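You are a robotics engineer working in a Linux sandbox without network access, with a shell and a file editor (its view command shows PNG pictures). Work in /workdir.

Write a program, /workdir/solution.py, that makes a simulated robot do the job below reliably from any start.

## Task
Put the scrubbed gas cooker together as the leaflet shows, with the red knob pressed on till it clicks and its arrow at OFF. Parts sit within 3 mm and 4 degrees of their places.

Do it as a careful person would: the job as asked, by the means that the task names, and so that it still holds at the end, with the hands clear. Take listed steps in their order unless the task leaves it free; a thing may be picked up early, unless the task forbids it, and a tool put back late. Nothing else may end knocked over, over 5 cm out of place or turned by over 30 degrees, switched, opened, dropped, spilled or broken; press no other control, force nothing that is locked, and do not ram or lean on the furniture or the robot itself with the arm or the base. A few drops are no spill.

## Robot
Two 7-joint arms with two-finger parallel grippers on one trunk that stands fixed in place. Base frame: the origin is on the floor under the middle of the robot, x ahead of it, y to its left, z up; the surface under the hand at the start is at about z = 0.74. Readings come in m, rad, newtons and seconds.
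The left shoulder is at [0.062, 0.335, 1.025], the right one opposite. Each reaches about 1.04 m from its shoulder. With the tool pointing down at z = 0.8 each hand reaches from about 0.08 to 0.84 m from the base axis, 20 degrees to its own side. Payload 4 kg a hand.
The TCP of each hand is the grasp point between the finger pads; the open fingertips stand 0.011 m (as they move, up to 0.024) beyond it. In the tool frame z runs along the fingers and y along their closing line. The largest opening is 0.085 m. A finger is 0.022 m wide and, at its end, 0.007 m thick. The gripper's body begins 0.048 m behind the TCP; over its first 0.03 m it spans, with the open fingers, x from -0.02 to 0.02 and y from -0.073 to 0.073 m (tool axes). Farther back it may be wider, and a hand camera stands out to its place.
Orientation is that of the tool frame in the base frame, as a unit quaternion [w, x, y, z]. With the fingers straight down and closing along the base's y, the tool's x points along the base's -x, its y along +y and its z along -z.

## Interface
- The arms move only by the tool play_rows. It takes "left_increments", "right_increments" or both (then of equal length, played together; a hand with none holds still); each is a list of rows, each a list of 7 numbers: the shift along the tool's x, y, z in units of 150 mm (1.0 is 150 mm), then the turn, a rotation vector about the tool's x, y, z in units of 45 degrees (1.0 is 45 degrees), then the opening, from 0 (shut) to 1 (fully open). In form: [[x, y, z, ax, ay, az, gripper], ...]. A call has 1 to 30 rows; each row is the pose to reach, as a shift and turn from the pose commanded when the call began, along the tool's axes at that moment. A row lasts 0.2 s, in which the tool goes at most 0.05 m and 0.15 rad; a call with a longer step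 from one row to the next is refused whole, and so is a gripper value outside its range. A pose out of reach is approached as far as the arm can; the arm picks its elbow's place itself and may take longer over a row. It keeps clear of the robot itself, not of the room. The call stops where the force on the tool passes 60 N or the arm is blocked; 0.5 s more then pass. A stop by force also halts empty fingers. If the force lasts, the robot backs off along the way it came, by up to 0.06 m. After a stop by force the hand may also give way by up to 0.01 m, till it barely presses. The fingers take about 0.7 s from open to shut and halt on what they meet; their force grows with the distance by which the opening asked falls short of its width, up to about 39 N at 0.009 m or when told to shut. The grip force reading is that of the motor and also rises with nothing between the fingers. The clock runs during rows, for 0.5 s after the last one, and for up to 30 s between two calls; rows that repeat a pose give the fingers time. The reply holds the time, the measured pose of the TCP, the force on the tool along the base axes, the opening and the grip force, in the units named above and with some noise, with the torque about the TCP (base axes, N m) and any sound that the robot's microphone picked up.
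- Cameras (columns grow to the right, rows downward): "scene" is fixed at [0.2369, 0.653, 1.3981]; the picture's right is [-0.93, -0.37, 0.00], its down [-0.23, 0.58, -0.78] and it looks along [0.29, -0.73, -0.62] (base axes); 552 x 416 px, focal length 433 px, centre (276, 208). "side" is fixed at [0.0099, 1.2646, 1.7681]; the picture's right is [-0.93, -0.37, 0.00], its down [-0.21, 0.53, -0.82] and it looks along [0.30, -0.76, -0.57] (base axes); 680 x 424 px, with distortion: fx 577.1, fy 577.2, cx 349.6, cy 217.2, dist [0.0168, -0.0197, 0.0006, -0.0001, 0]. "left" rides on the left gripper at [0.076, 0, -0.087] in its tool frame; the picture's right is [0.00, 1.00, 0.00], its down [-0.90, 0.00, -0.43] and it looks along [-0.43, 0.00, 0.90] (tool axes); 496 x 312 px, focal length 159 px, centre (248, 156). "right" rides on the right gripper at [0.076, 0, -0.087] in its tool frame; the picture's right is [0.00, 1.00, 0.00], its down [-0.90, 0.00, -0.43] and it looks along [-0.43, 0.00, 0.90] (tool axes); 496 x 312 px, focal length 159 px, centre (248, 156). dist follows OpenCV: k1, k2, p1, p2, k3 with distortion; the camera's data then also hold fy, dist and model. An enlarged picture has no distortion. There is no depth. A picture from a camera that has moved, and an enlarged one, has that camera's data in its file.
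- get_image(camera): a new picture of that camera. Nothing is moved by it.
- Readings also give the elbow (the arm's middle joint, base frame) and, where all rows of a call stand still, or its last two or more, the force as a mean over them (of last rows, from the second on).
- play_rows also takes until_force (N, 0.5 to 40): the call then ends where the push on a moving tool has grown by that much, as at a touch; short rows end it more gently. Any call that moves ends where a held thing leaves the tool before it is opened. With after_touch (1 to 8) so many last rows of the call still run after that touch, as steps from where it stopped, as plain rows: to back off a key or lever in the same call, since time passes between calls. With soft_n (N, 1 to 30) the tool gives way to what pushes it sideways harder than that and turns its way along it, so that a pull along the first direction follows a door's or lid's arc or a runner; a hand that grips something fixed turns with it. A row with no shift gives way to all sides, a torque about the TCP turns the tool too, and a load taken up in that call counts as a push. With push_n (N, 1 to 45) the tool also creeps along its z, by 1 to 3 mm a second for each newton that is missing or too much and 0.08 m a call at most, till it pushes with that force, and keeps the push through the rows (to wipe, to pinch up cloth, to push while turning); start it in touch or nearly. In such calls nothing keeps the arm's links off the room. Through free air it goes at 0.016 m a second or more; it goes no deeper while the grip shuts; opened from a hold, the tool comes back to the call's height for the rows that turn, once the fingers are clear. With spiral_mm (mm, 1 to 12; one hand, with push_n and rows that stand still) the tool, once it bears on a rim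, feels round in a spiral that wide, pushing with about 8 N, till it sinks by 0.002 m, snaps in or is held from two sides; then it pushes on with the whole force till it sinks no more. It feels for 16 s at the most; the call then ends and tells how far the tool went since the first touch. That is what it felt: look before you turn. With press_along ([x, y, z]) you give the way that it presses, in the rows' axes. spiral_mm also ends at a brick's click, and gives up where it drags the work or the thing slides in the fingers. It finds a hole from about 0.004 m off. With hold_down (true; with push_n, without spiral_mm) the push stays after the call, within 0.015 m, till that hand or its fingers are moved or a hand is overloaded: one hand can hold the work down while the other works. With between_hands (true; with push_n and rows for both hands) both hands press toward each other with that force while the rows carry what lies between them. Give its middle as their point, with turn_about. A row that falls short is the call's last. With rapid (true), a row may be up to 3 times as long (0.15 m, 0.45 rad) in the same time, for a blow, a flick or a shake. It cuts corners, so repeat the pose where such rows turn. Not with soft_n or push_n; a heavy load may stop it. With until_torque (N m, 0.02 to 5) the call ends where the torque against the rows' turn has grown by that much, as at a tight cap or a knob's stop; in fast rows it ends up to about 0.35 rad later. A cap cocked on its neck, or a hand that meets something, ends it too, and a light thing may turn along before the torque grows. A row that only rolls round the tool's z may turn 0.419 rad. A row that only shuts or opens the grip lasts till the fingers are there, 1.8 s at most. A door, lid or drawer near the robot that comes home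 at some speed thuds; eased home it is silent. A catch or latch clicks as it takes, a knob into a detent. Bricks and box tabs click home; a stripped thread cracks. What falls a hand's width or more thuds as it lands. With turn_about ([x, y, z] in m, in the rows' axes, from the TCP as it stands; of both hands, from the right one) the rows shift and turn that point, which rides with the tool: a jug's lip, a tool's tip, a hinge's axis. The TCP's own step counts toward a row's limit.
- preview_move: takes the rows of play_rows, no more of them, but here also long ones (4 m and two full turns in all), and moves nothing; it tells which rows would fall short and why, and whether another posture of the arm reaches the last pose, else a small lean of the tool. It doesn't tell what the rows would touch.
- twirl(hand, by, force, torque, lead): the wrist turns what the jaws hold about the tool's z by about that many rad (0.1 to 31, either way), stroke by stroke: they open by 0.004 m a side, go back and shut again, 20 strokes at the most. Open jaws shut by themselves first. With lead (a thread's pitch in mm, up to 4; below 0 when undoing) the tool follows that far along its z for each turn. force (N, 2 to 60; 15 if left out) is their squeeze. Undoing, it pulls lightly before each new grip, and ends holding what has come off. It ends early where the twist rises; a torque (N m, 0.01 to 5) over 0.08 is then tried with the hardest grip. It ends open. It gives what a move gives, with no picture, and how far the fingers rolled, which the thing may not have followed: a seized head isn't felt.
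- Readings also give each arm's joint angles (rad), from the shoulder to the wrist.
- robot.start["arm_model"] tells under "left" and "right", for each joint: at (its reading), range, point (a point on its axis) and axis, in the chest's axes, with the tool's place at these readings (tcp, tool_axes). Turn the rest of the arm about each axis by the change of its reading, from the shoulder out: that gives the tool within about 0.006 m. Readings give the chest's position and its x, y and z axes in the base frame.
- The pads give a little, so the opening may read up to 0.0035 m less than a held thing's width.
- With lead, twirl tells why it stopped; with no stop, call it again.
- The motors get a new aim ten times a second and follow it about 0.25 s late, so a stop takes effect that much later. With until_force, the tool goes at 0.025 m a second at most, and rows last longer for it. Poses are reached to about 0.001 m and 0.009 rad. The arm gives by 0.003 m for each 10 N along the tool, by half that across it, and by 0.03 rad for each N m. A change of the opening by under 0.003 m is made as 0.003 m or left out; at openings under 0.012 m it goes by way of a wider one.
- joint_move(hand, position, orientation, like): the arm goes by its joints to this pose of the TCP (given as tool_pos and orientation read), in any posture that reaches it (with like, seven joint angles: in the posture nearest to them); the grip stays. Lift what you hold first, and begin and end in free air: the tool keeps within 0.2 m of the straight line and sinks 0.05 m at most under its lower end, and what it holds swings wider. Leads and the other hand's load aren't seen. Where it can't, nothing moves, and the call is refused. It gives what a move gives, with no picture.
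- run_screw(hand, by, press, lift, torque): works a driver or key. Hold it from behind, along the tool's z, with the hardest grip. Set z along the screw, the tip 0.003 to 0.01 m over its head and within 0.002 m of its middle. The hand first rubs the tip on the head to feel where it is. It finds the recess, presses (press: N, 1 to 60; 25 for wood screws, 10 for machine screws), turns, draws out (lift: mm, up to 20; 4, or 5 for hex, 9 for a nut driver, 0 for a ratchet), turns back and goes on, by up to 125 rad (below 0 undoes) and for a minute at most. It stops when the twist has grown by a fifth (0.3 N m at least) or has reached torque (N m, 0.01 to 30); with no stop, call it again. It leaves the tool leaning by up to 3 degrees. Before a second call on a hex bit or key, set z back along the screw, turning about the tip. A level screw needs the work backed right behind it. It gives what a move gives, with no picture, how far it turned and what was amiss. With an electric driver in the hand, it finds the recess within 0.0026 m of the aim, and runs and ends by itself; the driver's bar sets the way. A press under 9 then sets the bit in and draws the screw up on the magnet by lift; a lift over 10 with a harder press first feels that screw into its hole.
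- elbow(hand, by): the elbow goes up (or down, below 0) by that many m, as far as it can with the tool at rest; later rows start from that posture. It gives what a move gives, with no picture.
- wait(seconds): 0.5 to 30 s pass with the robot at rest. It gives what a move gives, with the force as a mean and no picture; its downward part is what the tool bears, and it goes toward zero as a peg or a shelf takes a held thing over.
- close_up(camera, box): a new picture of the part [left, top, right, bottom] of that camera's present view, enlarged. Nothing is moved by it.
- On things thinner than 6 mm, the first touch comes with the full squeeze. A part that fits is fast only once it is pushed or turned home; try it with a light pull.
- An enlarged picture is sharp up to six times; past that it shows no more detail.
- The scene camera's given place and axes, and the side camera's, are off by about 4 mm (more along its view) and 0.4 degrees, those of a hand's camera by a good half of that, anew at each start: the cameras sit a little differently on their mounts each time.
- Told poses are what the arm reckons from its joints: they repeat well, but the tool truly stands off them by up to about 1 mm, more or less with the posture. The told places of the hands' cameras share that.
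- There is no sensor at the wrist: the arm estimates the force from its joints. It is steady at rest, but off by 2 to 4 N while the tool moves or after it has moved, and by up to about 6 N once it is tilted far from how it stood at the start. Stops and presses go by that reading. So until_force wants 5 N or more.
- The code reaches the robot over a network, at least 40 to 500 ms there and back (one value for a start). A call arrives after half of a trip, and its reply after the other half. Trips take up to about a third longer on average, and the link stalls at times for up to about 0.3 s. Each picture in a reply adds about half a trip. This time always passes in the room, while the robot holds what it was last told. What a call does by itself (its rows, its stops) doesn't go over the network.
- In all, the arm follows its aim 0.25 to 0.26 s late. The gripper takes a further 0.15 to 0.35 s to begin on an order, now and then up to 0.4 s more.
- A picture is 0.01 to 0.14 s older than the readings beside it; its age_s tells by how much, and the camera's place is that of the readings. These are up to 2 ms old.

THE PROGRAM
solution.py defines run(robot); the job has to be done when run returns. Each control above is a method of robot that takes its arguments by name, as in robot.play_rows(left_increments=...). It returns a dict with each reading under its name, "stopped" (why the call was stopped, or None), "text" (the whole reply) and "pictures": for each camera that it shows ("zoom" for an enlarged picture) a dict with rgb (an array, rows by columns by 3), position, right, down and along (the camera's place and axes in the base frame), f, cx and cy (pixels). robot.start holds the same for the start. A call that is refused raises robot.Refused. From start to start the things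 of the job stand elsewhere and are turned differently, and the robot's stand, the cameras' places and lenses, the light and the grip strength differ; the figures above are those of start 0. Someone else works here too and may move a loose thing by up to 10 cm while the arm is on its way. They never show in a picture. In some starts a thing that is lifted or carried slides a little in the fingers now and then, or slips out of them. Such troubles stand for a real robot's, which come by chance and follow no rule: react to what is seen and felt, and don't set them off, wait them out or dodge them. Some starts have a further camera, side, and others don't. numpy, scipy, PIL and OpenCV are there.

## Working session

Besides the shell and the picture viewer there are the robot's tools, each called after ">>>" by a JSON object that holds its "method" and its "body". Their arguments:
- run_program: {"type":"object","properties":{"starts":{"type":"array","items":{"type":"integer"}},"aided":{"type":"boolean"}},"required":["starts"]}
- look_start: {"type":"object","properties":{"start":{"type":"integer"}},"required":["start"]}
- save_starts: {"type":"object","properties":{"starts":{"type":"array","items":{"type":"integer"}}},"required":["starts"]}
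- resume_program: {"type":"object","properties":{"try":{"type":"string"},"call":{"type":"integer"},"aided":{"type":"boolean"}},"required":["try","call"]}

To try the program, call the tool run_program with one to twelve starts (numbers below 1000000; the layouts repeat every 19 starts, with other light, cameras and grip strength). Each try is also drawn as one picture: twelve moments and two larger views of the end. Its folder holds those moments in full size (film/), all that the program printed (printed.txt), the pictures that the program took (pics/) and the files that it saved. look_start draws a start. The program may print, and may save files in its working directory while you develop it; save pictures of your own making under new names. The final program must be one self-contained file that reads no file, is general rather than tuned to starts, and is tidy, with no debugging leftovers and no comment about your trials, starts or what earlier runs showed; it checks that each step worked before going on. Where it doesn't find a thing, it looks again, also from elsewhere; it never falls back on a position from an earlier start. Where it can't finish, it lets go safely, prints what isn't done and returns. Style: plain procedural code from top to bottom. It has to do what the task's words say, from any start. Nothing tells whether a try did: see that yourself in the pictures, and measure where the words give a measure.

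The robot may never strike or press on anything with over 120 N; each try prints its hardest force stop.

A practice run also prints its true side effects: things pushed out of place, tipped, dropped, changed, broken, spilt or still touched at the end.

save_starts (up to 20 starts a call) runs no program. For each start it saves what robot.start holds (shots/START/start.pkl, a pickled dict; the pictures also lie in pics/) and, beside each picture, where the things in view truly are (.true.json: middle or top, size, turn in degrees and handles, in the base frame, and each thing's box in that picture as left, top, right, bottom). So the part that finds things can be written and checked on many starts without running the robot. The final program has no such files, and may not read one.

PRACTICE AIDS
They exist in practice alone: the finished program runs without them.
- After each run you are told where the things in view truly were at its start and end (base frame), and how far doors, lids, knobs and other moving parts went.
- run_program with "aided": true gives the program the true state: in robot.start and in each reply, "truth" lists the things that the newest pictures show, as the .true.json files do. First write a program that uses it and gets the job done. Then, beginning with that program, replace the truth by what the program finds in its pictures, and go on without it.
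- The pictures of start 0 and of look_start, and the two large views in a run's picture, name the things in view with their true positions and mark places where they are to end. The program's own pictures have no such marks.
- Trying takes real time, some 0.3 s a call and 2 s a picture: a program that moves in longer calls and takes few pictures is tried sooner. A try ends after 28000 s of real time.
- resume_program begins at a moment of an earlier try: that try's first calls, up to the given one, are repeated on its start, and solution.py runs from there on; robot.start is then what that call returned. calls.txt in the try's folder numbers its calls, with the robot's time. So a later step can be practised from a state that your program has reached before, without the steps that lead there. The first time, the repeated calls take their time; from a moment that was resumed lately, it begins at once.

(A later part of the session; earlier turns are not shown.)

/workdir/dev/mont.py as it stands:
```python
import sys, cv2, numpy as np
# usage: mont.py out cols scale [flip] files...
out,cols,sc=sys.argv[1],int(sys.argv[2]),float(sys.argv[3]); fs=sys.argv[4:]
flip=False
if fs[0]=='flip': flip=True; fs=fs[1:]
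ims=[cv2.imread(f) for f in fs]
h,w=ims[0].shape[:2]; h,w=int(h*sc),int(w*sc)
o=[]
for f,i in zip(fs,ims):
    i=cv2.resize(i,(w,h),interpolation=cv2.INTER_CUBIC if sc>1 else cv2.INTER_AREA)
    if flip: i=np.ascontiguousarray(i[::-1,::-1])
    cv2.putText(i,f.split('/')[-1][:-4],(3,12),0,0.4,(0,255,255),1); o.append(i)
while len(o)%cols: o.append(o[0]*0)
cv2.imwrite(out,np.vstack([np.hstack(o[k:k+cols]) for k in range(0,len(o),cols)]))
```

```bash
cd /workdir && awk '$1>180 && $1<300' runs/015_start9/log.txt | cut -c1-220; echo; awk '$1>180 && $1<260' runs/015_start10/log.txt | cut -c1-220
```

```text
 183.4   fit#31 inspect right brass flame ring q=0.80 [673.8 -35.7 842.1] moved [ 0.6 -0.6  0.7] 0.0 tilt 0.0 err [1.8 0.3 0.1] yaw 0.0 ttilt 0
 185.3   fit#32 inspect right brass flame ring q=0.90 [674.  -35.9 842.7] moved [ 0.2 -0.2  0.6] 0.0 tilt 0.0 err [2.  0.1 0.7] yaw -0.0 ttilt 0
 185.3 #110 locate ['brass flame ring'] 
 185.3 #110 is_seated ['brass flame ring'] (True, array([ 0.7, -0.7,  1. ]), 'tilt 0.0')
 189.1   fit#33 inspect right burner cap q=1.00 [ 574.3 -248.8  750.5] moved [-0.9  0.5  0.6] 0.0 tilt 0.0 err [ 1.3  1.2 -1.5] yaw -0.0 ttilt 0
 191.8   fit#34 inspect right burner cap q=0.93 [ 574.7 -249.7  751. ] moved [ 0.4 -0.8  0.6] 0.0 tilt 0.0 err [ 1.7  0.3 -1. ] yaw 0.0 ttilt 0
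 191.8 #115 locate ['burner cap'] 
 191.8 #115 is_seated ['burner cap'] (False, array([ -99.4, -213.4,  -98. ]), 'tilt 0.0')
 191.8 #115 plan_grip ['burner cap'] ('right', 'heading -15 lean 10', 'clutter 0.01')
 193.9   fit#35 pick_up right burner cap q=0.91 [ 574.9 -249.9  750.7] moved [ 0.4 -0.6 -0. ] 0.0 tilt 0.0 err [ 1.9  0.1 -1.3] yaw -0.0 ttilt 0
 195.5 #118 settle ['right'] [-0.3  0.1 -0.6]
 199.4   close: off [-0.1 -0.3 -0.5] [-0.8, 1.0, 1.6] -> [ 0.  -0.1 -0.1] [-0.9, 1.4, 1.7]
 201.0   fit#36 measure_load right burner cap q=0.98 [ 574.5 -248.8  768.6] moved [-0.   0.8 -0.2] 0.4 tilt 0.3 err [ 1.5  0.2 -2.4] yaw -0.0 ttilt 0
 201.0 #122 pick_up ['burner cap'] width 39.5 force 39.9
 201.0 #122 staging_pose ['right'] [-43.  -25.5  20.4]
 201.0    #123 SLID burner cap [ 5.8 67.5 73.1] tilt 180 z [0.744, 0.761] 0.0
 201.0    DROP [('burner cap', [0.5715, -0.2491, 0.8427], {'name': 'burner cap', 'centre': [0.573, -0.319, 0.752], 'size': [0.04, 0.04, 0.017], 'yaw': 40.0, 'tilt': 180, 'foot_top_z': [0.744, 0.761]})]
 201.0    #123 play_rows {} STOP: stopped in row 4 (right hand): the held thing left the tool; the commanded pose is now the measured  [] [[-0.1, 0.4, 0.5]]
 203.1 !! #123 put_in_place the burner cap slipped in the fingers
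 205.3 #124 clear_hands [] 
 208.9   fit#37 inspect right body q=0.91 [673.2 -36.  780.7] moved [ 1.1 -1.  -0. ] 0.1 tilt 0.0 err [ 1.7 -0.3 -1.2] yaw -0.4 ttilt 0
 211.4   fit#38 inspect right body q=0.88 [672.3 -35.8 780.2] moved [-0.8  0.2 -0.5] 0.6 tilt 0.0 err [ 0.8 -0.1 -1.6] yaw 0.1 ttilt 0
 211.4 #131 locate ['body'] 
 215.8   fit#39 inspect right burner cap q=0.03 [ 558.5 -264.9  749.5] moved [ 0.2  0.1 -0. ] 0.0 tilt 0.5 err [-14.5  54.1  -2.5] yaw -0.0 ttilt 180
 215.8   fit#40 inspect right burner cap q=0.04 [ 558.7 -268.4  756.6] moved [ 0.2 -3.5  7.1] 3.9 tilt 3.8 err [-14.3  50.6   4.6] yaw 0.0 ttilt 180
 219.7 #136 search ['burner cap'] [(0.77, array([ 577., -320.,  741.]), 0), (0.26, array([ 548., -133.,  811.]), 0), (0.0, array([ 323., -458.,  741.]), 0)]
 222.4   fit#41 inspect right burner cap q=1.00 [ 575.8 -318.5  743.9] moved [ 0.5 -0.9 -5.3] 0.0 tilt 0.0 err [ 2.8  0.5 -8.1] yaw 0.0 ttilt 180
 224.3   fit#42 inspect right burner cap q=1.00 [ 575.4 -318.7  744. ] moved [-0.4 -0.2  0.1] 0.0 tilt 0.0 err [ 2.4  0.3 -8. ] yaw -0.0 ttilt 180
 224.3 #140 locate ['burner cap'] 
 224.3 #140 is_seated ['burner cap'] (False, array([ -99. , -281.8, -104.8]), 'tilt 0.0')
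 224.3 #140 plan_grip ['burner cap'] ('right', 'heading 15 lean 10', 'clutter 0.01')
 226.5   fit#43 pick_up right burner cap q=1.00 [ 575.8 -318.1  743.8] moved [ 0.2  0.5 -0.1] 0.0 tilt 0.0 err [ 2.8  0.9 -8.2] yaw -0.0 ttilt 180
 228.3 #143 settle ['right'] [-0.2 -0.3 -0.7]
 232.8   close: off [0.3 0.7 0. ] [-0.5, 0.4, 1.1] -> [ 0.9 -0.3  2.7] [0.7, -1.3, 3.8]
 234.4   fit#44 measure_load right burner cap q=0.98 [ 575.1 -317.7  759. ] moved [-0.4 -0.  -1. ] 0.9 tilt 1.0 err [ 2.1  0.3 -9. ] yaw 0.0 ttilt 180
 234.4 #147 pick_up ['burner cap'] width 39.9 force 39.9
 234.4 #147 staging_pose ['right'] [-42.9 -25.7  20.4]
 241.8   fit#45 measure_load right burner cap q=0.88 [630.2 -62.7 869.2] moved [-0.2 -1.1  0.1] 0.4 tilt 0.8 err [ 1.2  0.3 -9.8] yaw 0.0 ttilt 179
 241.8   fit#46 measure_guide right brass flame ring q=0.90 [673.4 -35.3 841.6] moved [-1.2  1.5  0.3] 0.0 tilt 0.0 err [ 1.4  0.7 -0.4] yaw 0.0 ttilt 0
 246.4   fit#47 measure_load right burner cap q=1.00 [673.8 -34.4 868.5] moved [-0.1  0.2 -0.1] 1.4 tilt 1.5 err [ 1.8  0.6 -9.5] yaw -0.0 ttilt 179
 250.7 #160 settle ['right'] [-0.1 -0.2  0.3]
 253.5 #161 lower_into_seat ['right'] (np.True_, 'height 2.4', 'off', array([0.3, 0.6]))
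 257.4 #163 put_in_place ['right'] 
 260.8   fit#48 inspect right burner cap q=0.96 [674.3 -35.5 852.4] moved [-1.1 -2.2  3.7] 0.0 tilt 0.0 err [ 2.3 -0.5 -7.6] yaw -0.0 ttilt 180
 262.8   fit#49 inspect right burner cap q=1.00 [674.5 -34.6 852.8] moved [0.1 0.8 0.3] 0.0 tilt 0.0 err [ 2.5  0.4 -7.2] yaw -0.0 ttilt 180
 262.8 #168 locate ['burner cap'] 
 262.8 #168 is_seated ['burner cap'] (True, array([1. , 0.2, 3.9]), 'tilt 0.0')
 269.9   fit#50 inspect left pot stand q=0.92 [687.1 272.7 777.4] moved [-1.2  0.   1.2] 0.0 tilt 0.0 err [ 0.1 -1.3 -0.6] yaw 0.3 ttilt 0
 271.9   fit#51 inspect left pot stand q=0.98 [687.  273.1 777.1] moved [-0.   0.4 -0.3] 0.1 tilt 0.0 err [ 0.  -0.9 -0.9] yaw 0.4 ttilt 0
 271.9 #173 locate ['pot stand'] 
 271.9 #173 is_seated ['pot stand'] (False, array([ 13.7, 308.1, -67.6]), 'tilt 0.0')
 271.9 #173 plan_grip ['pot stand'] ('left', 'heading -43 lean 20', 'clutter 0.00')
 275.5   fit#52 pick_up left pot stand q=0.99 [686.3 272.8 777.2] moved [-0.7 -0.1 -0.1] 0.0 tilt 0.0 err [-0.7 -1.2 -0.8] yaw 0.4 ttilt 0
 279.1 #178 settle ['left'] [-0.2 -0.3  0.1]
 284.1   close: off [0.1 0.7 0.2] [1.3, 0.0, -0.7] -> [0.1 0.7 0.6] [1.3, -0.1, -1.3]
 285.7   fit#53 measure_load left pot stand q=0.96 [685.3 272.9 795. ] moved [-0.8 -0.4 -0. ] 0.4 tilt 0.3 err [-0.7 -1.1 -1. ] yaw 0.5 ttilt 0
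 285.7 #182 pick_up ['pot stand'] width 53.9 force 39.1
 285.7 #182 staging_pose ['left'] [ 0.  0. 24.]
 294.5   fit#54 measure_load left pot stand q=0.91 [674.  -33.6 868.2] moved [0.2 0.3 0.2] 0.1 tilt 0.4 err [ 0.  -0.6 -1.8] yaw -0.2 ttilt 1
 294.5   fit#55 measure_guide left brass flame ring q=0.99 [671.7 -36.9 841.5] moved [-1.7 -1.6  0.2] 0.0 tilt 0.0 err [-0.3 -0.9 -0.5] yaw -0.0 ttilt 0
 296.4   fit#56 measure_load left pot stand q=0.88 [671.8 -36.4 868.4] moved [-0.   0.  -0.2] 0.1 tilt 0.2 err [-0.2 -0.4 -1.6] yaw -0.1 ttilt 0

 181.7 #123 put_in_place ['right'] 
 184.4   fit#36 inspect right brass flame ring q=0.94 [625.1 -33.  842.1] moved [-0.1 -0.8  0. ] 0.0 tilt 0.0 err [ 1.1 -1.   0.1] yaw -0.0 ttilt 0
 186.1   fit#37 inspect right brass flame ring q=0.87 [625.5 -33.1 843.1] moved [ 0.4 -0.   1. ] 0.0 tilt 0.0 err [ 1.5 -1.1  1.1] yaw -0.0 ttilt 0
 186.1 #128 locate ['brass flame ring'] 
 186.1 #128 is_seated ['brass flame ring'] (True, array([ 0.1, -0.8,  0.5]), 'tilt 0.0')
 189.1   fit#38 inspect right burner cap q=1.00 [ 534.3 -265.5  751.6] moved [0.7 0.3 1.4] 0.0 tilt 0.0 err [ 1.3  0.5 -0.4] yaw -0.0 ttilt 0
 191.3   fit#39 inspect right burner cap q=0.93 [ 534.2 -267.8  752.4] moved [-0.1 -2.2  0.8] 0.0 tilt 0.0 err [ 1.2 -1.8  0.4] yaw -0.0 ttilt 0
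 191.3 #133 locate ['burner cap'] 
 191.3 #133 is_seated ['burner cap'] (False, array([ -91.1, -233.6,  -97.5]), 'tilt 0.0')
 191.3 #133 plan_grip ['burner cap'] ('right', 'heading -15 lean 5', 'clutter 0.00')
 193.4   fit#40 pick_up right burner cap q=0.92 [ 535.1 -267.   751.8] moved [ 0.8 -0.4 -0.1] 0.0 tilt 0.0 err [ 2.1 -1.  -0.2] yaw 0.0 ttilt 0
 194.5 #136 settle ['right'] [ 0.2 -0.   0.4]
 198.4   close: off [-0.6  0.1 -0.1] [0.2, 1.3, 0.8] -> [ 0.3 -0.1  0.1] [-0.3, 2.1, -1.3]
 199.7   fit#41 measure_load right burner cap q=1.00 [ 534.8 -267.1  769.6] moved [-0.8 -0.3 -0.7] 0.4 tilt 0.4 err [ 1.8 -1.1 -1.4] yaw 0.0 ttilt 0
 199.7 #140 pick_up ['burner cap'] width 39.6 force 31.6
 199.7 #140 staging_pose ['right'] [-41.7 -27.5  20.4]
 199.7    #141 SLID burner cap [-29.5 -52.6  71.1] tilt 167 z [0.742, 0.77] 0.0
 199.7    DROP [('burner cap', [0.5342, -0.2673, 0.8509], {'name': 'burner cap', 'centre': [0.525, -0.21, 0.756], 'size': [0.04, 0.04, 0.017], 'yaw': 108.0, 'tilt': 167, 'foot_top_z': [0.742, 0.77]})]
 199.7    #141 play_rows {} STOP: stopped in row 5 (right hand): the held thing left the tool; the commanded pose is now the measured  [] [[-1.2, 1.1, -1.6]]
 201.6 !! #141 put_in_place the burner cap slipped in the fingers
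 203.6 #142 clear_hands [] 
 206.6   fit#42 inspect right body q=0.97 [625.8 -32.9 782. ] moved [ 0.4 -0.2  0.6] 0.3 tilt 0.0 err [1.3 0.2 0.2] yaw -0.1 ttilt 0
 208.5   fit#43 inspect right body q=0.76 [625.2 -32.2 782.3] moved [-0.6  0.7  0.3] 0.5 tilt 0.0 err [0.8 0.9 0.4] yaw 0.3 ttilt 0
 208.5 #149 locate ['body'] 
 211.6   fit#44 inspect right burner cap q=0.03 [ 519.2 -283.4  748.5] moved [ 0.8  0.3 -1.7] 0.5 tilt 0.5 err [ -5.8 -73.4  -7.5] yaw -0.0 ttilt 167
 211.6   fit#45 inspect right burner cap q=0.03 [ 519.  -283.4  748.4] moved [-0.2 -0.  -0.1] 1.4 tilt 0.8 err [ -6.  -73.4  -7.6] yaw -0.0 ttilt 167
 214.8 #154 search ['burner cap'] [(0.62, array([ 527., -210.,  742.]), 0), (0.27, array([ 503., -136.,  812.]), 0), (0.27, array([ 501., -110.,  812.]), 0)]
 217.0   fit#46 inspect right burner cap q=0.94 [ 526.5 -210.5  750.3] moved [-0.8  1.3  0.4] 0.0 tilt 0.0 err [ 1.5 -0.5 -5.7] yaw -0.0 ttilt 167
 218.6   fit#47 inspect right burner cap q=0.67 [ 527.  -208.7  747.2] moved [ 0.5  1.8 -3.1] 1.6 tilt 0.0 err [ 2.   1.3 -8.8] yaw 0.0 ttilt 167
 218.6   fit#48 inspect right burner cap q=1.00 [ 527.1 -208.2  747.6] moved [0.1 0.5 0.3] 12.2 tilt 12.2 err [ 2.1  1.8 -8.4] yaw -0.0 ttilt 167
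 218.6 #158 locate ['burner cap'] 
 218.6 #158 is_seated ['burner cap'] (False, array([ -98.6, -176.5, -100.5]), 'tilt 6.1')
 218.6 #158 plan_grip ['burner cap'] ('right', 'heading 45 lean 20', 'clutter 0.05')
 222.9   fit#49 pick_up right burner cap q=0.90 [ 527.  -208.5  748.9] moved [ 0.2  0.9 -0.1] 0.2 tilt 6.1 err [ 2.   1.5 -7.1] yaw -0.0 ttilt 167
 225.0 #164 settle ['right'] [-0.3 -0.1  0.5]
 227.1    #166 TRUTH MOVED right cooker tray [0.626, -0.337, 0.745] -> [0.63, -0.339, 0.745] yaw -91.0 -91.0 tilt 0
 229.0   close: off [0.9 0.4 0.7] [0.4, -1.2, 2.7] -> [1.  2.6 3.4] [-2.0, 2.0, 10.8]
 230.4   fit#50 measure_load right burner cap q=0.95 [ 527.5 -208.4  761.4] moved [ 0.5  2.  -1.8] 3.0 tilt 8.7 err [ 1.5  1.6 -9.6] yaw 0.0 ttilt 165
 230.4 #168 pick_up ['burner cap'] width 39.6 force 31.0
 230.4 #168 staging_pose ['right'] [-41.7 -27.5  20.4]
 236.1   fit#51 measure_load right burner cap q=0.86 [584.1 -60.2 869.3] moved [ 0.3  0.4 -0.1] 1.6 tilt 1.6 err [ 1.1  0.8 -8.7] yaw -0.0 ttilt 175
 236.1   fit#52 measure_guide right brass flame ring q=0.90 [625.1 -32.1 842.5] moved [-0.4  0.8  0.4] 0.0 tilt 0.0 err [ 1.1 -0.1  0.5] yaw 0.0 ttilt 0
 239.1   fit#53 measure_load right burner cap q=0.99 [626.5 -32.2 868.9] moved [ 0.7 -0.2  0.2] 1.3 tilt 1.4 err [ 1.5 -0.2 -9.1] yaw 0.0 ttilt 176
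 242.3 #181 settle ['right'] [-0.1 -0.6  0.1]
 242.3    #182 play_rows {'until_force': 8} STOP: stopped in row 10 (right hand): the force on the tool changed by as much as was asked; the commanded [] [[-0.4, 0.9, 0.4]]
 245.1 #182 lower_into_seat ['right'] (np.True_, 'height 2.2', 'off', array([ 0.2, -0.1]))
 248.2 #184 put_in_place ['right'] 
 251.2   fit#54 inspect right burner cap q=0.98 [625.4 -32.9 853.2] moved [ 0.4 -0.8  3.7] 0.0 tilt 0.0 err [ 1.4 -0.9 -6.8] yaw -0.0 ttilt 180
 252.8   fit#55 inspect right burner cap q=0.80 [625.3 -30.8 857.4] moved [-0.1  2.1  4.2] 0.0 tilt 0.0 err [ 1.3  1.2 -2.6] yaw -0.0 ttilt 180
 252.8 #189 locate ['burner cap'] 
 252.8 #189 is_seated ['burner cap'] (True, array([0.3, 0.2, 5.8]), 'tilt 0.0')
 258.6   fit#56 inspect left pot stand q=0.88 [635.5 219.7 777.5] moved [-0.7  1.3  0.9] 0.3 tilt 0.0 err [-0.5 -2.3 -0.5] yaw -0.3 ttilt 0
```

View /workdir/start0/pics/000_scene.png

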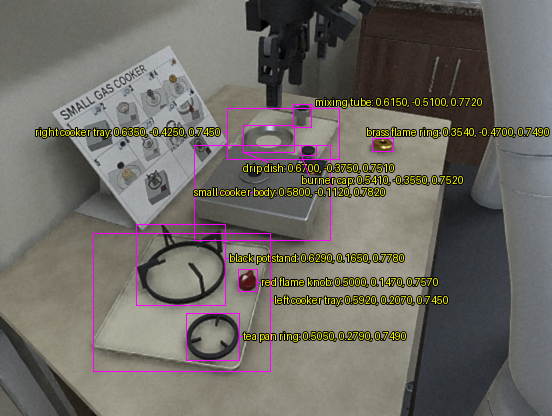

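```bash
cd /workdir && for d in runs/01[0-5]_*; do grep -HE "SLID|DROP \[\(|slipped" $d/log.txt | grep -v "!! .*put_in_place" | cut -c6-190; done; ls runs/015_start9 | head -30; cat runs/015_start9/calls.txt | sed -n 120,126p | cut -c1-200
```

```text
014_start17/log.txt: 264.0 !! #164 pick_up the pot stand slipped out of the fingers
014_start2/log.txt: 240.8    #141 SLID burner cap [-1.   0.2  2.7] tilt 1 z [0.867, 0.884] 0.0391
014_start2/log.txt: 273.7    #166 SLID pot stand [-0.3 -0.   3.5] tilt 0 z [0.878, 0.947] 0.0539
014_start2/log.txt: 370.0    #238 SLID red knob [0.8 0.2 4.5] tilt 1 z [0.846, 0.873] 0.0099
015_start10/log.txt:  60.9 !! #27 pick_up the drip dish slipped in the fingers
015_start10/log.txt: 199.7    #141 SLID burner cap [-29.5 -52.6  71.1] tilt 167 z [0.742, 0.77] 0.0
015_start10/log.txt: 199.7    DROP [('burner cap', [0.5342, -0.2673, 0.8509], {'name': 'burner cap', 'centre': [0.525, -0.21, 0.756], 'size': [0.04, 0.04, 0.017], 'yaw': 108.0, 'tilt': 
015_start16/log.txt: 379.4    #232 SLID red knob [-2.6  0.1  4. ] tilt 0 z [0.845, 0.871] 0.0099
015_start5/log.txt: 146.8    DROP [('brass flame ring', [0.4869, -0.3566, 0.7819], {'name': 'brass flame ring', 'centre': [0.479, -0.352, 0.749], 'size': [0.058, 0.058, 0.019], 'yaw': 1
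015_start5/log.txt: 148.6 !! #85 pick_up the brass flame ring slipped in the fingers
015_start5/log.txt: 148.6    #86 SLID brass flame ring [ 0.4 16.1  2.5] tilt 0 z [0.74, 0.759] 0.0
015_start9/log.txt: 201.0    #123 SLID burner cap [ 5.8 67.5 73.1] tilt 180 z [0.744, 0.761] 0.0
015_start9/log.txt: 201.0    DROP [('burner cap', [0.5715, -0.2491, 0.8427], {'name': 'burner cap', 'centre': [0.573, -0.319, 0.752], 'size': [0.04, 0.04, 0.017], 'yaw': 40.0, 'tilt': 1
calls.txt
f000.jpg
f001.jpg
f002.jpg
f003.jpg
f004.jpg
f005.jpg
f006.jpg
f007.jpg
f008.jpg
f009.jpg
f010.jpg
f011.jpg
f012.jpg
f013.jpg
f014.jpg
f015.jpg
f016.jpg
f017.jpg
f018.jpg
f019.jpg
f020.jpg
f021.jpg
f022.jpg
f023.jpg
f024.jpg
f025.jpg
f026.jpg
f027.jpg
f028.jpg
120 199.4 s play_rows
121 201.0 s play_rows
122 201.3 s close_up
123 203.1 s play_rows
124 205.3 s wait
125 207.3 s play_rows
126 208.9 s play_rowsgrep: runs/011_start17/log.txt: No such file or directory
grep: runs/012_start17/log.txt: No such file or directory
grep: runs/013_start17/log.txt: No such file or directory
```

```bash
cd /workdir && python3 dev/mont.py dev/m.png 3 1 runs/015_start9/f033.jpg runs/015_start9/f041.jpg runs/015_start9/f044.jpg runs/015_start9/f048.jpg runs/015_start10/f048.jpg runs/015_start10/f055.jpg; cat dev/refit.py dev/lib.py dev/sub.py
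```

```text
exec(open('/workdir/dev/lib.py').read())
np.set_printoptions(precision=1,suppress=True,linewidth=200)
def load(run): return pickle.load(open(f'/workdir/runs/{run}/fits.pkl','rb'))
def views_of(e,last=False):
    vs=[]
    for v in e['views'][-(2 if e['name']=='body' and e['who']=='inspect' else 1):] if last else e['views']:
        v=dict(v); v['image']=100*np.sqrt(v['image'].astype(np.float32)/255); v['gripper']=hand_shape(e['width']); vs.append(v)
        state[v['hand']]={'table colour':e['colour']}
    return vs
def terr(e,p):
    t=e['truth']
    if not t: return np.zeros(3)
    T=true_pose([t],e['name'])
    if e['name']=='body': return p[:3,3]-T[:3,3]
    return to_base(p,UP*HH[e['name']])-(T[:3,3]+UP*HH[e['name']])
if __name__=='__main__':
    F=load(sys.argv[1]); ims=[]
    for k in map(int,sys.argv[2:]):
        e=F[k]; vs=views_of(e,True); sh=SHAPES[e['name']]; t=time.time()
        p,q=measure(vs,sh,e['pose'],e['spread'],e['others'],vs[-1]['tool'][:3,:3] if e['who']=='measure_load' else np.eye(3))
        print(k,e['who'],e['name'],'q %.2f -> %.2f'%(e['q'],q),terr(e,e['out']),terr(e,p),'tilt %.1f -> %.1f'%(tilt_of(e['out']),tilt_of(p)),e['truth'] and e['truth']['tilt'],'%.1fs'%(time.time()-t))
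        im=overlay(vs[-1],[(sh,p)],1,e['others']); cv2.putText(im,'%d %.2f'%(k,q),(3,14),0,.5,(0,255,255),1); ims.append(im)
    sheet(ims[:15],3,'/workdir/dev/m.png')
import pickle,time,types,sys,os
for f in ['1_shapes','2_vision','3_motion']:
    exec(compile(open('/workdir/src/'+f+'.py').read(),f,'exec'))
exec(compile(open('/workdir/src/8_devlib.py').read(),'devlib','exec'))
def sub(p,*pairs):
    p='/workdir/src/'+p; s=open(p).read()
    for a,b in zip(pairs[::2],pairs[1::2]):
        assert s.count(a)==1,(p,a,s.count(a)); s=s.replace(a,b)
    open(p,'w').write(s)
def redef(p,name,new):
    import re
    p='/workdir/src/'+p; s=open(p).read()
    m=re.search(r'^def '+name+r'\(.*?(?=^\n\n\S|\Z)',s,re.S|re.M); assert m,name
    open(p,'w').write(s[:m.start()]+new.strip('\n')+'\n'+s[m.end():] if new else s[:m.start()]+s[m.end()+2:])
```

View /workdir/dev/m.png

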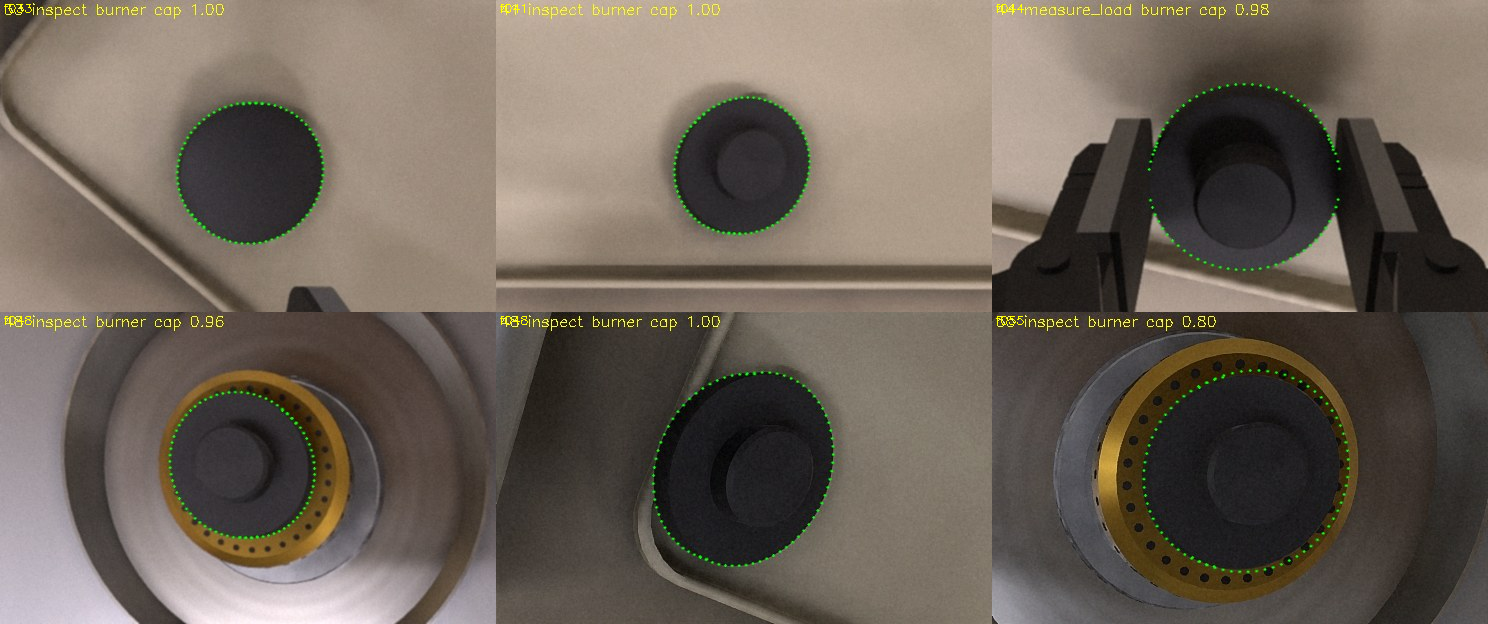

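```bash
cd /workdir && awk '$1>45 && $1<92' runs/015_start10/log.txt | cut -c1-200; echo; awk '$1>138 && $1<182' runs/015_start5/log.txt | cut -c1-200; echo;  awk '$1>395 && $1<580' runs/015_start11/log.txt | grep -v settle | cut -c1-200
```

```text
  47.6   fit#4 inspect right drip dish q=0.82 [ 663.6 -287.7  751.3] moved [ 0.5 -0.3  1.7] 0.0 tilt 0.0 err [ 1.6 -0.7  0.1] yaw -0.0 ttilt 0
  49.3   fit#5 inspect right drip dish q=0.90 [ 663.5 -288.4  751.6] moved [-0.1 -0.7  0.2] 0.0 tilt 0.0 err [ 1.5 -1.4  0.4] yaw -0.0 ttilt 0
  49.3 #20 locate ['drip dish'] 
  49.3 #20 is_seated ['drip dish'] (False, array([  38.4, -254.8,  -67.6]), 'tilt 0.0')
  49.3 #20 plan_grip ['drip dish'] ('right', 'heading 60 lean 27', 'clutter 0.04')
  53.7   fit#6 pick_up right drip dish q=0.66 [ 663.  -287.4  750.9] moved [-0.6  0.6 -0.6] 0.7 tilt 0.0 err [ 1.  -0.4 -0.3] yaw 0.0 ttilt 0
  55.8 #24 settle ['right'] [0.2 0.4 0.4]
  58.0    #26 TRUTH MOVED drip dish [0.662, -0.287, 0.751] -> [0.663, -0.283, 0.751] yaw -91.0 -87.0 tilt 0
  59.4   close: off [ 0.3 -0.1  0. ] [0.5, 0.6, 0.8] -> [ 0.3 -0.   0. ] [0.0, 1.5, 0.4]
  60.9 !! #27 pick_up the drip dish slipped in the fingers
  62.9    DROP []
  62.9    #29 play_rows {} STOP: stopped in row 1 (right hand): the held thing left the tool; the commanded pose is now the measured  [] [[-3.2, 0.2, -1.2]]
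  63.3 !! #29 clear_hands the right arm was stopped on its way
  67.4 #31 clear_hands [] 
  73.1   fit#7 inspect right body q=0.88 [625.4 -33.3 781.5] moved [ 0.2 -0.1 -0.2] 0.2 tilt 0.0 err [ 0.9 -0.2 -0.4] yaw 0.0 ttilt 0
  74.9   fit#8 inspect right body q=0.90 [625.1 -32.4 782. ] moved [-0.3  0.9  0.5] 0.1 tilt 0.0 err [0.6 0.7 0.1] yaw 0.2 ttilt 0
  74.9 #39 locate ['body'] 
  78.0   fit#9 inspect right drip dish q=0.82 [ 666.  -285.2  750.8] moved [-1.   0.1  1.7] 0.0 tilt 0.2 err [ 2.  -0.2 -0.4] yaw 0.0 ttilt 0
  80.3   fit#10 inspect right drip dish q=0.88 [ 666.1 -285.5  751.5] moved [ 0.  -0.3  0.7] 0.0 tilt 0.2 err [ 2.1 -0.5  0.3] yaw 0.0 ttilt 0
  80.3 #44 locate ['drip dish'] 
  80.3 #44 is_seated ['drip dish'] (False, array([  40.8, -252.5,  -67.9]), 'tilt 0.2')
  80.3 #44 plan_grip ['drip dish'] ('right', 'heading -59 lean 27', 'clutter 0.00')
  82.8   fit#11 pick_up right drip dish q=0.87 [ 665.2 -286.   751. ] moved [-0.9 -0.6 -0.1] 0.0 tilt 0.2 err [ 1.2 -1.  -0.2] yaw 0.0 ttilt 0
  84.7 #47 settle ['right'] [ 0.1 -0.3  0.5]
  86.8    #49 TRUTH MOVED drip dish [0.664, -0.285, 0.751] -> [0.664, -0.288, 0.751] yaw -87.0 -89.0 tilt 0
  88.2   close: off [-0.7  0.5 -0.6] [0.3, 1.2, 0.8] -> [-0.6  0.6 -0.1] [-0.6, 1.4, 2.7]
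  89.5   fit#12 measure_load right drip dish q=0.79 [ 665.4 -289.3  767.9] moved [ 0.3 -2.8 -1.2] 0.5 tilt 0.4 err [ 1.4 -0.3 -1.3] yaw 0.0 ttilt 0
  89.5 #51 pick_up ['drip dish'] width 3.6 force 28.1
  89.5 #51 staging_pose ['right'] [ 0.  0. 17.]

 140.5   fit#26 pick_up right brass flame ring q=0.93 [ 488.2 -353.9  749.8] moved [-0. -0.  0.] 0.0 tilt 0.0 err [-0.8  0.1  0.8] yaw 0.0 ttilt 0
 142.6 #82 settle ['right'] [ 0.3 -0.1  0.4]
 146.8   close: off [-0.  -0.7  0.1] [-0.9, -0.8, 2.5] -> [-0.1 -0.4  0.3] [-1.2, -1.5, 2.4]
 146.8    DROP [('brass flame ring', [0.4869, -0.3566, 0.7819], {'name': 'brass flame ring', 'centre': [0.479, -0.352, 0.749], 'size': [0.058, 0.058, 0.019], 'yaw': 145.0, 'tilt': 0, 'foot_top_z': [0.
 146.8    #85 play_rows {} STOP: stopped in row 4 (right hand): the held thing left the tool; the commanded pose is now the measured  [] [[-1.0, -0.5, -0.3]]
 148.6 !! #85 pick_up the brass flame ring slipped in the fingers
 148.6    #86 SLID brass flame ring [ 0.4 16.1  2.5] tilt 0 z [0.74, 0.759] 0.0
 150.8    DROP []
 150.8    #87 play_rows {} STOP: stopped in row 1 (right hand): the held thing left the tool; the commanded pose is now the measured  [] [[-2.8, 0.6, 2.3]]
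 151.4 !! #87 clear_hands the right arm was stopped on its way
 155.6 #89 clear_hands [] 
 160.8   fit#27 inspect right body q=0.92 [650.  -72.5 781.7] moved [ 0.5 -0.2  0.8] 0.2 tilt 0.0 err [-1.5 -0.1 -0.1] yaw -0.6 ttilt 0
 162.8   fit#28 inspect right body q=0.93 [649.2 -72.1 781.2] moved [-0.8  0.4 -0.6] 0.5 tilt 0.0 err [-2.3  0.2 -0.7] yaw -0.1 ttilt 0
 162.8 #96 locate ['body'] 
 167.3   fit#29 inspect right brass flame ring q=0.90 [ 494.6 -354.5  749.8] moved [ 0.8 -0.8 -1.1] 0.0 tilt 0.0 err [-0.4  0.5  0.8] yaw -0.0 ttilt 0
 167.3    #100 TRUTH MOVED brass flame ring [0.495, -0.355, 0.749] -> [0.449, -0.281, 0.749] yaw 145.0 148.0 tilt 0
 170.4   fit#30 inspect right brass flame ring q=0.00 [ 494.7 -354.6  749.8] moved [ 0.1 -0.1 -0. ] 0.0 tilt 0.0 err [ 45.7 -73.6   0.8] yaw 0.0 ttilt 0
 170.4   fit#31 inspect right brass flame ring q=0.00 [ 494.7 -354.7  749.7] moved [ 0.  -0.1 -0.1] 0.0 tilt 0.0 err [ 45.7 -73.7   0.7] yaw 0.0 ttilt 0
 174.5 #103 search ['brass flame ring'] [(0.73, array([ 449., -280.,  741.]), 0), (0.16, array([ 449., -298.,  741.]), 0), (0.0, array([ 275., -707.,  741.]), 0)]
 177.7   fit#32 inspect right brass flame ring q=0.87 [ 449.2 -280.1  750.7] moved [ 0.3  0.2 -0.1] 0.0 tilt 0.0 err [0.2 0.9 1.7] yaw 0.0 ttilt 0
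 179.6   fit#33 inspect right brass flame ring q=0.93 [ 448.6 -280.5  749.8] moved [-0.7 -0.4 -0.9] 0.0 tilt 0.0 err [-0.4  0.5  0.8] yaw -0.0 ttilt 0
 179.6 #107 locate ['brass flame ring'] 
 179.6 #107 is_seated ['brass flame ring'] (False, array([-201.4, -207.5,  -91.3]), 'tilt 0.0')
 179.6 #107 plan_grip ['brass flame ring'] ('right', 'heading 30 lean 10', 'clutter 0.01')

 400.9   close: off [-0.1 -0.3 -0.4] [-0.6, 1.3, -0.3] -> [0.  0.7 0.4] [-0.5, 0.6, 1.6]
 402.7   fit#69 measure_load right red knob q=0.81 [565.7 199.  774.2] moved [ 0.5  0.1 -0.1] 4.3 tilt 4.4 err [ 0.7 -2.   0.2] yaw -0.4 ttilt 0
 402.7 #229 pick_up ['red knob'] width 10.0 force 38.0
 402.7 #229 staging_pose ['right'] [ 0.   0.  21.7]
 411.4   fit#70 measure_load right red knob q=0.85 [ 519.5 -146.6  846. ] moved [ 0.5 -0.4  1.2] 1.5 tilt 1.5 err [-0.5 -1.6  1. ] yaw -0.3 ttilt 4
 411.4   fit#71 measure_guide right body q=1.00 [650.9 -75.9 781. ] moved [ 1.2 -1.4  0.4] 0.0 tilt 0.0 err [-0.6 -2.3 -0.8] yaw -0.5 ttilt 0
 413.8   fit#72 measure_load right red knob q=0.84 [ 519.6 -147.7  846. ] moved [0.2 0.3 0.6] 0.8 tilt 0.7 err [-0.4 -1.7  2. ] yaw 0.6 ttilt 5
 418.9    #241 play_rows {'until_force': 8} STOP: stopped in row 10 (right hand): the force on the tool changed by as much as was asked; the commanded [] [[-1.5, -0.9, 0.7]]
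 430.6 #244 lower_into_seat ['right'] (False, 'height 4.4', 'off', array([-0.7,  0.3]))
 432.4 #245 staging_pose ['right'] [ 0.   0.  21.7]
 436.0   fit#73 measure_load right red knob q=0.87 [ 519.4 -147.6  845.4] moved [-0.4 -0.1  0.5] 0.4 tilt 0.6 err [-0.6 -1.6  1.4] yaw 0.2 ttilt 5
 436.0   fit#74 measure_guide right body q=1.00 [651.5 -75.9 781. ] moved [ 0.6 -0.   0.4] 0.0 tilt 0.0 err [ 0.  -2.3 -0.9] yaw -0.5 ttilt 0
 438.6   fit#75 measure_load right red knob q=0.84 [ 520.5 -147.2  845.5] moved [ 0.2 -0.1  0.8] 1.9 tilt 1.6 err [-0.5 -2.2  2.5] yaw 0.7 ttilt 6
 441.4    #255 play_rows {'until_force': 8} STOP: stopped in row 4 (right hand): the force on the tool changed by as much as was asked; the commanded  [] [[-0.9, -0.7, 0.0]]
 443.1    #256 play_rows {'push_n': 10, 'spiral_mm': 3} STOP: stopped in row 10 (right hand): it sank and bears again, or is held from two sides; the commanded po [] [[-1.8, 0.6, 0.6]]
 460.8 #259 lower_into_seat ['right'] (False, 'height 6.1', 'off', array([-1.7,  0.3]))
 462.5 #260 staging_pose ['right'] [ 0.   0.  21.7]
 466.1   fit#76 measure_load right red knob q=0.85 [ 519.9 -148.4  846. ] moved [0.5 0.6 1. ] 0.5 tilt 0.5 err [-0.1 -1.4  3. ] yaw 0.8 ttilt 8
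 466.1   fit#77 measure_guide right body q=1.00 [652.  -76.  781.1] moved [ 0.5 -0.1  0.5] 0.0 tilt 0.0 err [-0.5 -2.4 -0.8] yaw -0.5 ttilt 0
 468.5   fit#78 measure_load right red knob q=0.86 [ 521.  -147.7  845.9] moved [-0.5 -0.3  0.8] 0.7 tilt 0.6 err [-1.  -1.7  4.9] yaw 0.9 ttilt 8
 473.8    #272 play_rows {'until_force': 8} STOP: stopped in row 4 (right hand): the force on the tool changed by as much as was asked; the commanded  [] [[-2.4, 0.3, 0.6]]
 475.5    #273 play_rows {'push_n': 10, 'spiral_mm': 3} STOP: stopped in row 10 (right hand): it sank and bears again, or is held from two sides; the commanded po [] [[-2.4, 0.2, 2.6]]
 485.7 #273 lower_into_seat ['right'] (False, 'height 9.6', 'off', array([-3.2,  0.5]))
 487.2 !! #274 put_in_place the red knob does not go into its seat
 497.7    #279 play_rows {'until_force': 8} STOP: stopped in row 10 (right hand): the force on the tool changed by as much as was asked; the commanded [] [[-0.5, 1.1, 0.1]]
 500.6    #280 TRUTH MOVED red flame knob [0.565, 0.199, 0.759] -> [0.565, 0.201, 0.757] yaw -15.0 -15.0 tilt 0
 504.5 #281 clear_hands [] 
 511.9   fit#79 inspect right body q=0.99 [650.8 -76.2 781.3] moved [-1.2  1.7  0.6] 0.4 tilt 0.0 err [-0.7 -1.6 -0.6] yaw -0.1 ttilt 0
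 515.2   fit#80 inspect right body q=0.88 [651.3 -76.6 781.4] moved [ 0.5 -0.4  0.1] 0.5 tilt 0.0 err [-0.2 -2.  -0.5] yaw -0.5 ttilt 0
 515.2 #289 locate ['body'] 
 522.4   fit#81 inspect left red knob q=0.86 [565.  200.6 758.1] moved [-0.5 -1.3 -5.5] 0.6 tilt 0.1 err [-0.  -0.4  1.1] yaw 0.3 ttilt 0
 522.4   fit#82 inspect left red knob q=0.86 [565.  200.5 757.5] moved [ 0.1 -0.1 -0.6] 0.1 tilt 0.1 err [ 0.  -0.5  0.5] yaw 0.1 ttilt 0
 524.8   fit#83 inspect left red knob q=0.98 [565.1 200.3 757.1] moved [ 0.1 -0.1 -0.5] 0.0 tilt 0.1 err [ 0.1 -0.7  0.1] yaw 0.1 ttilt 0
 524.8   fit#84 inspect left red knob q=0.98 [565.1 200.4 757. ] moved [ 0.  0. -0.] 0.0 tilt 0.1 err [ 0.1 -0.6  0. ] yaw 0.1 ttilt 0
 524.8 #294 locate ['red knob'] 
 524.8 #294 is_seated ['red knob'] (False, array([ 45. , 349. , -66.5]), 'tilt 0.1')
 524.8 #294 plan_grip ['red knob'] ('right', 'heading 75 lean 15', 'clutter 0.00')
 532.8   fit#85 pick_up right red knob q=0.97 [566.2 200.  757.2] moved [ 1.2 -0.4 -0.1] 0.3 tilt 0.1 err [ 1.2 -1.   0.2] yaw 0.4 ttilt 0
 540.3   close: off [0.5 0.2 0.5] [-1.1, 1.0, 1.2] -> [0.5 0.1 0.8] [-1.3, 1.2, 1.5]
 542.0   fit#86 measure_load right red knob q=0.97 [566.7 200.1 773.9] moved [ 1.  -0.3 -1.4] 0.7 tilt 0.7 err [ 0.7 -0.9 -0.1] yaw -0.6 ttilt 1
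 542.0 #303 pick_up ['red knob'] width 10.0 force 37.8
 542.0 #303 staging_pose ['right'] [ 0.   0.  21.7]
 550.7   fit#87 measure_load right red knob q=0.90 [ 521.2 -148.6  844.8] moved [ 1.1 -0.2 -0. ] 0.7 tilt 0.6 err [ 0.2 -1.6 -1.2] yaw -0.0 ttilt 1
 550.7   fit#88 measure_guide right body q=1.00 [651.3 -76.  781. ] moved [0.3 0.4 0.4] 0.0 tilt 0.0 err [-0.2 -1.4 -0.8] yaw -0.3 ttilt 0
 553.0   fit#89 measure_load right red knob q=0.89 [ 520.6 -148.1  845.7] moved [-0.1  0.   1.1] 0.5 tilt 0.2 err [ 0.6 -2.1 -0.3] yaw -0.4 ttilt 1
 554.9    #312 play_rows {'until_force': 8} STOP: stopped in row 10 (right hand): the force on the tool changed by as much as was asked; the commanded [] [[-1.0, 0.3, 1.7]]
 558.2    #313 play_rows {'push_n': 20} STOP:  ['heard: snap'] [[-7.2, -1.8, 19.7]]
 561.2 #313 lower_into_seat ['right'] (True, 'height 1.6', 'off', array([-0.1,  0.1]))
 565.4 #315 put_in_place ['right'] 
 568.5   fit#90 inspect right red knob q=0.88 [ 520.3 -148.   825.5] moved [-0.   0.1  1.8] 3.2 tilt 0.0 err [ 0.3 -2.   0.5] yaw 0.5 ttilt 0
 568.5   fit#91 inspect right red knob q=0.86 [ 520.3 -148.   825.8] moved [-0.  -0.   0.2] 0.7 tilt 0.0 err [ 0.3 -2.   0.8] yaw -0.2 ttilt 0
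 570.9   fit#92 inspect right red knob q=0.99 [ 520.2 -148.1  826. ] moved [-0.1 -0.1  0.2] 0.0 tilt 0.0 err [ 0.2 -2.1  1. ] yaw -0.2 ttilt 0
 570.9   fit#93 inspect right red knob q=0.99 [ 520.2 -148.1  826. ] moved [-0.  0.  0.] 0.0 tilt 0.0 err [ 0.2 -2.1  1. ] yaw -0.2 ttilt 0
 570.9 #320 locate ['red knob'] 
 570.9 #320 is_seated ['red knob'] (np.True_, array([-0.1,  0.1,  2.1]), 'tilt 0.0')
 574.0 #321 clear_hands [] 
 578.1 real 972 s cpu 36
```

```bash
cd /workdir && python3 dev/mont.py dev/m.png 3 1 runs/015_start11/f068.jpg runs/015_start11/f069.jpg runs/015_start11/f070.jpg runs/015_start11/f078.jpg runs/015_start11/f086.jpg runs/015_start11/f087.jpg; grep -H "measure_load.*knob" runs/01[45]_*/log.txt | awk '{print $1,$8,$0}' | sed -E 's/runs.(\S+)\/log.txt:\S* (\S+) .*moved (\[[^]]*\]) (\S+) tilt (\S+) err (\[[^]]*\]) yaw (\S+) ttilt (\S+)/\1 \2 \3 \4 tilt \5 err \6 yaw \7 tt \8/' | grep -v start11 | cut -c1-110
```

```text
014_start1 q=0.94 [-0.1 -0.6 -0.5] 0.4 tilt 0.1 err [ 0.1 -1.1 -1.3] yaw -0.5 tt 0
014_start1 q=0.93 [ 0.9 -0.4  0.7] 0.6 tilt 0.4 err [-0.6 -1.  -0.7] yaw -0.5 tt 0
014_start1 q=0.92 [ 0.2 -0.2  1.3] 0.7 tilt 0.8 err [-0.3 -1.   0.4] yaw -1.0 tt 0
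014_start2 q=0.92 [-0.  -0.6 -0.3] 0.3 tilt 0.3 err [ 0.3 -0.3 -1. ] yaw -0.2 tt 0
014_start2 q=0.94 [ 1.7  0.8 -2.1] 0.6 tilt 0.5 err [1.9 1.1 1.5] yaw 0.0 tt 1
014_start2 q=0.92 [-0.1 -0.1 -0.1] 0.3 tilt 0.2 err [1.4 0.9 1.1] yaw -0.5 tt 1
014_start3 q=0.76 [ 1.3 -0.2 -0.1] 1.0 tilt 0.9 err [-0.2  1.8  0.1] yaw 179.7 tt 0
014_start3 q=0.76 [ 0.7 -0.7  1.6] 2.5 tilt 2.4 err [1.2 1.2 1.6] yaw -179.5 tt 1
014_start3 q=0.77 [-0.7  1.1 -2.5] 1.5 tilt 1.5 err [-0.1  1.7 -1. ] yaw -179.7 tt 2
015_start10 q=0.96 [ 0.8 -0.7  0.1] 0.9 tilt 0.8 err [ 1.1  0.1 -0.2] yaw -0.8 tt 0
015_start10 q=0.92 [ 0.8  0.6 -0. ] 0.4 tilt 0.2 err [ 1.7 -0.8 -0.8] yaw -0.4 tt 1
015_start10 q=0.91 [ 0.3 -0.  -0.1] 0.2 tilt 0.4 err [ 1.8 -0.9 -0.4] yaw 0.2 tt 0
015_start12 q=0.95 [ 0.4 -0.6 -0.4] 0.6 tilt 0.5 err [ 0.7 -0.8 -0.9] yaw -0.1 tt 0
015_start12 q=0.97 [ 0.4 -0.   0.1] 0.3 tilt 0.1 err [ 0.2 -1.1 -1.2] yaw -0.1 tt 1
015_start12 q=0.97 [ 0.1  0.2 -0. ] 0.3 tilt 0.3 err [ 0.3 -1.1  0. ] yaw -0.1 tt 1
015_start13 q=0.99 [0.9 0.3 0.6] 0.4 tilt 0.2 err [-0.5  0.5  1.2] yaw 0.1 tt 0
015_start13 q=0.89 [ 1.1 -0.8 -0.2] 0.3 tilt 0.1 err [-0.9 -0.9 -0.4] yaw 0.4 tt 0
015_start13 q=0.91 [0.1 0.1 0.1] 0.1 tilt 0.2 err [-0.3 -0.5  0.5] yaw -0.1 tt 0
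015_start16 q=0.98 [-0.1  0.3  0.9] 0.9 tilt 0.8 err [0.4 0.4 1. ] yaw 0.7 tt 0
015_start16 q=0.97 [ 0.4  0.7 -3.4] 0.5 tilt 0.6 err [0.4 0.9 1.4] yaw 0.6 tt 0
015_start16 q=0.94 [-0.4 -0.1 -0.5] 0.8 tilt 0.3 err [0.4 0.5 1.4] yaw -0.6 tt 0
015_start4 q=0.92 [-0.5  0.  -0.1] 0.2 tilt 0.1 err [-0.9 -0.1 -0.2] yaw -0.5 tt 0
015_start4 q=0.94 [-0.1 -0.3  1.2] 0.5 tilt 0.3 err [-1.   0.   0.7] yaw -0.3 tt 0
015_start4 q=0.92 [ 0.2 -0.2  0.2] 0.3 tilt 0.5 err [-0.2  0.4  1.2] yaw -0.1 tt 0
015_start5 q=0.98 [-0.9 -0.1  0.3] 0.4 tilt 0.3 err [-1.3 -0.  -0.7] yaw 0.0 tt 1
015_start5 q=0.94 [-0.8 -0.1 -1.3] 0.4 tilt 0.3 err [-1.1 -0.1  0.5] yaw -0.4 tt 0
015_start5 q=0.91 [-0.2  0.  -0.4] 0.2 tilt 0.4 err [-1.  -0.2  0.4] yaw -0.4 tt 0
015_start6 q=0.96 [-0.4 -0.1 -0.5] 0.2 tilt 0.4 err [-0.3  1.7 -0.6] yaw 0.0 tt 1
015_start6 q=0.91 [0.3 0.2 0.2] 0.6 tilt 0.5 err [1.4 1.7 1. ] yaw 0.6 tt 1
015_start6 q=0.90 [ 0.4  0.3 -0.2] 0.5 tilt 0.3 err [1.6 1.7 0.8] yaw 0.5 tt 1
015_start7 q=0.95 [ 1.1 -0.7  0. ] 0.5 tilt 0.3 err [1.2 1.2 0.4] yaw -0.3 tt 0
015_start7 q=0.89 [ 0.4  0.7 -0.1] 0.5 tilt 0.5 err [ 1.5 -0.1 -0.9] yaw -0.4 tt 0
015_start7 q=0.85 [ 0.1  0.1 -0.2] 0.4 tilt 0.4 err [ 2.1  0.4 -0.6] yaw -0.0 tt 1
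015_start8 q=0.95 [ 0.8 -0.2 -1. ] 0.7 tilt 0.4 err [ 0.3  0.4 -1.1] yaw -0.8 tt 0
015_start8 q=0.96 [1.  0.9 1.2] 0.6 tilt 0.6 err [ 1.5  0.5 -0.2] yaw -0.2 tt 1
015_start8 q=0.96 [-0.4 -0.3 -0.6] 0.1 tilt 0.5 err [ 1.5  0.9 -0.2] yaw -0.6 tt 0
015_start9 q=0.96 [ 0.8 -0.4 -0.5] 1.0 tilt 1.1 err [ 0.5 -0.1 -0.9] yaw 0.0 tt 1
015_start9 q=0.90 [ 0.6 -0.7  0.1] 0.5 tilt 0.2 err [ 0.  -0.6 -1.4] yaw -0.6 tt 1
015_start9 q=0.95 [ 0.3  0.3 -0.2] 0.3 tilt 0.2 err [ 0.1 -0.7 -1.4] yaw 0.2 tt 1
```

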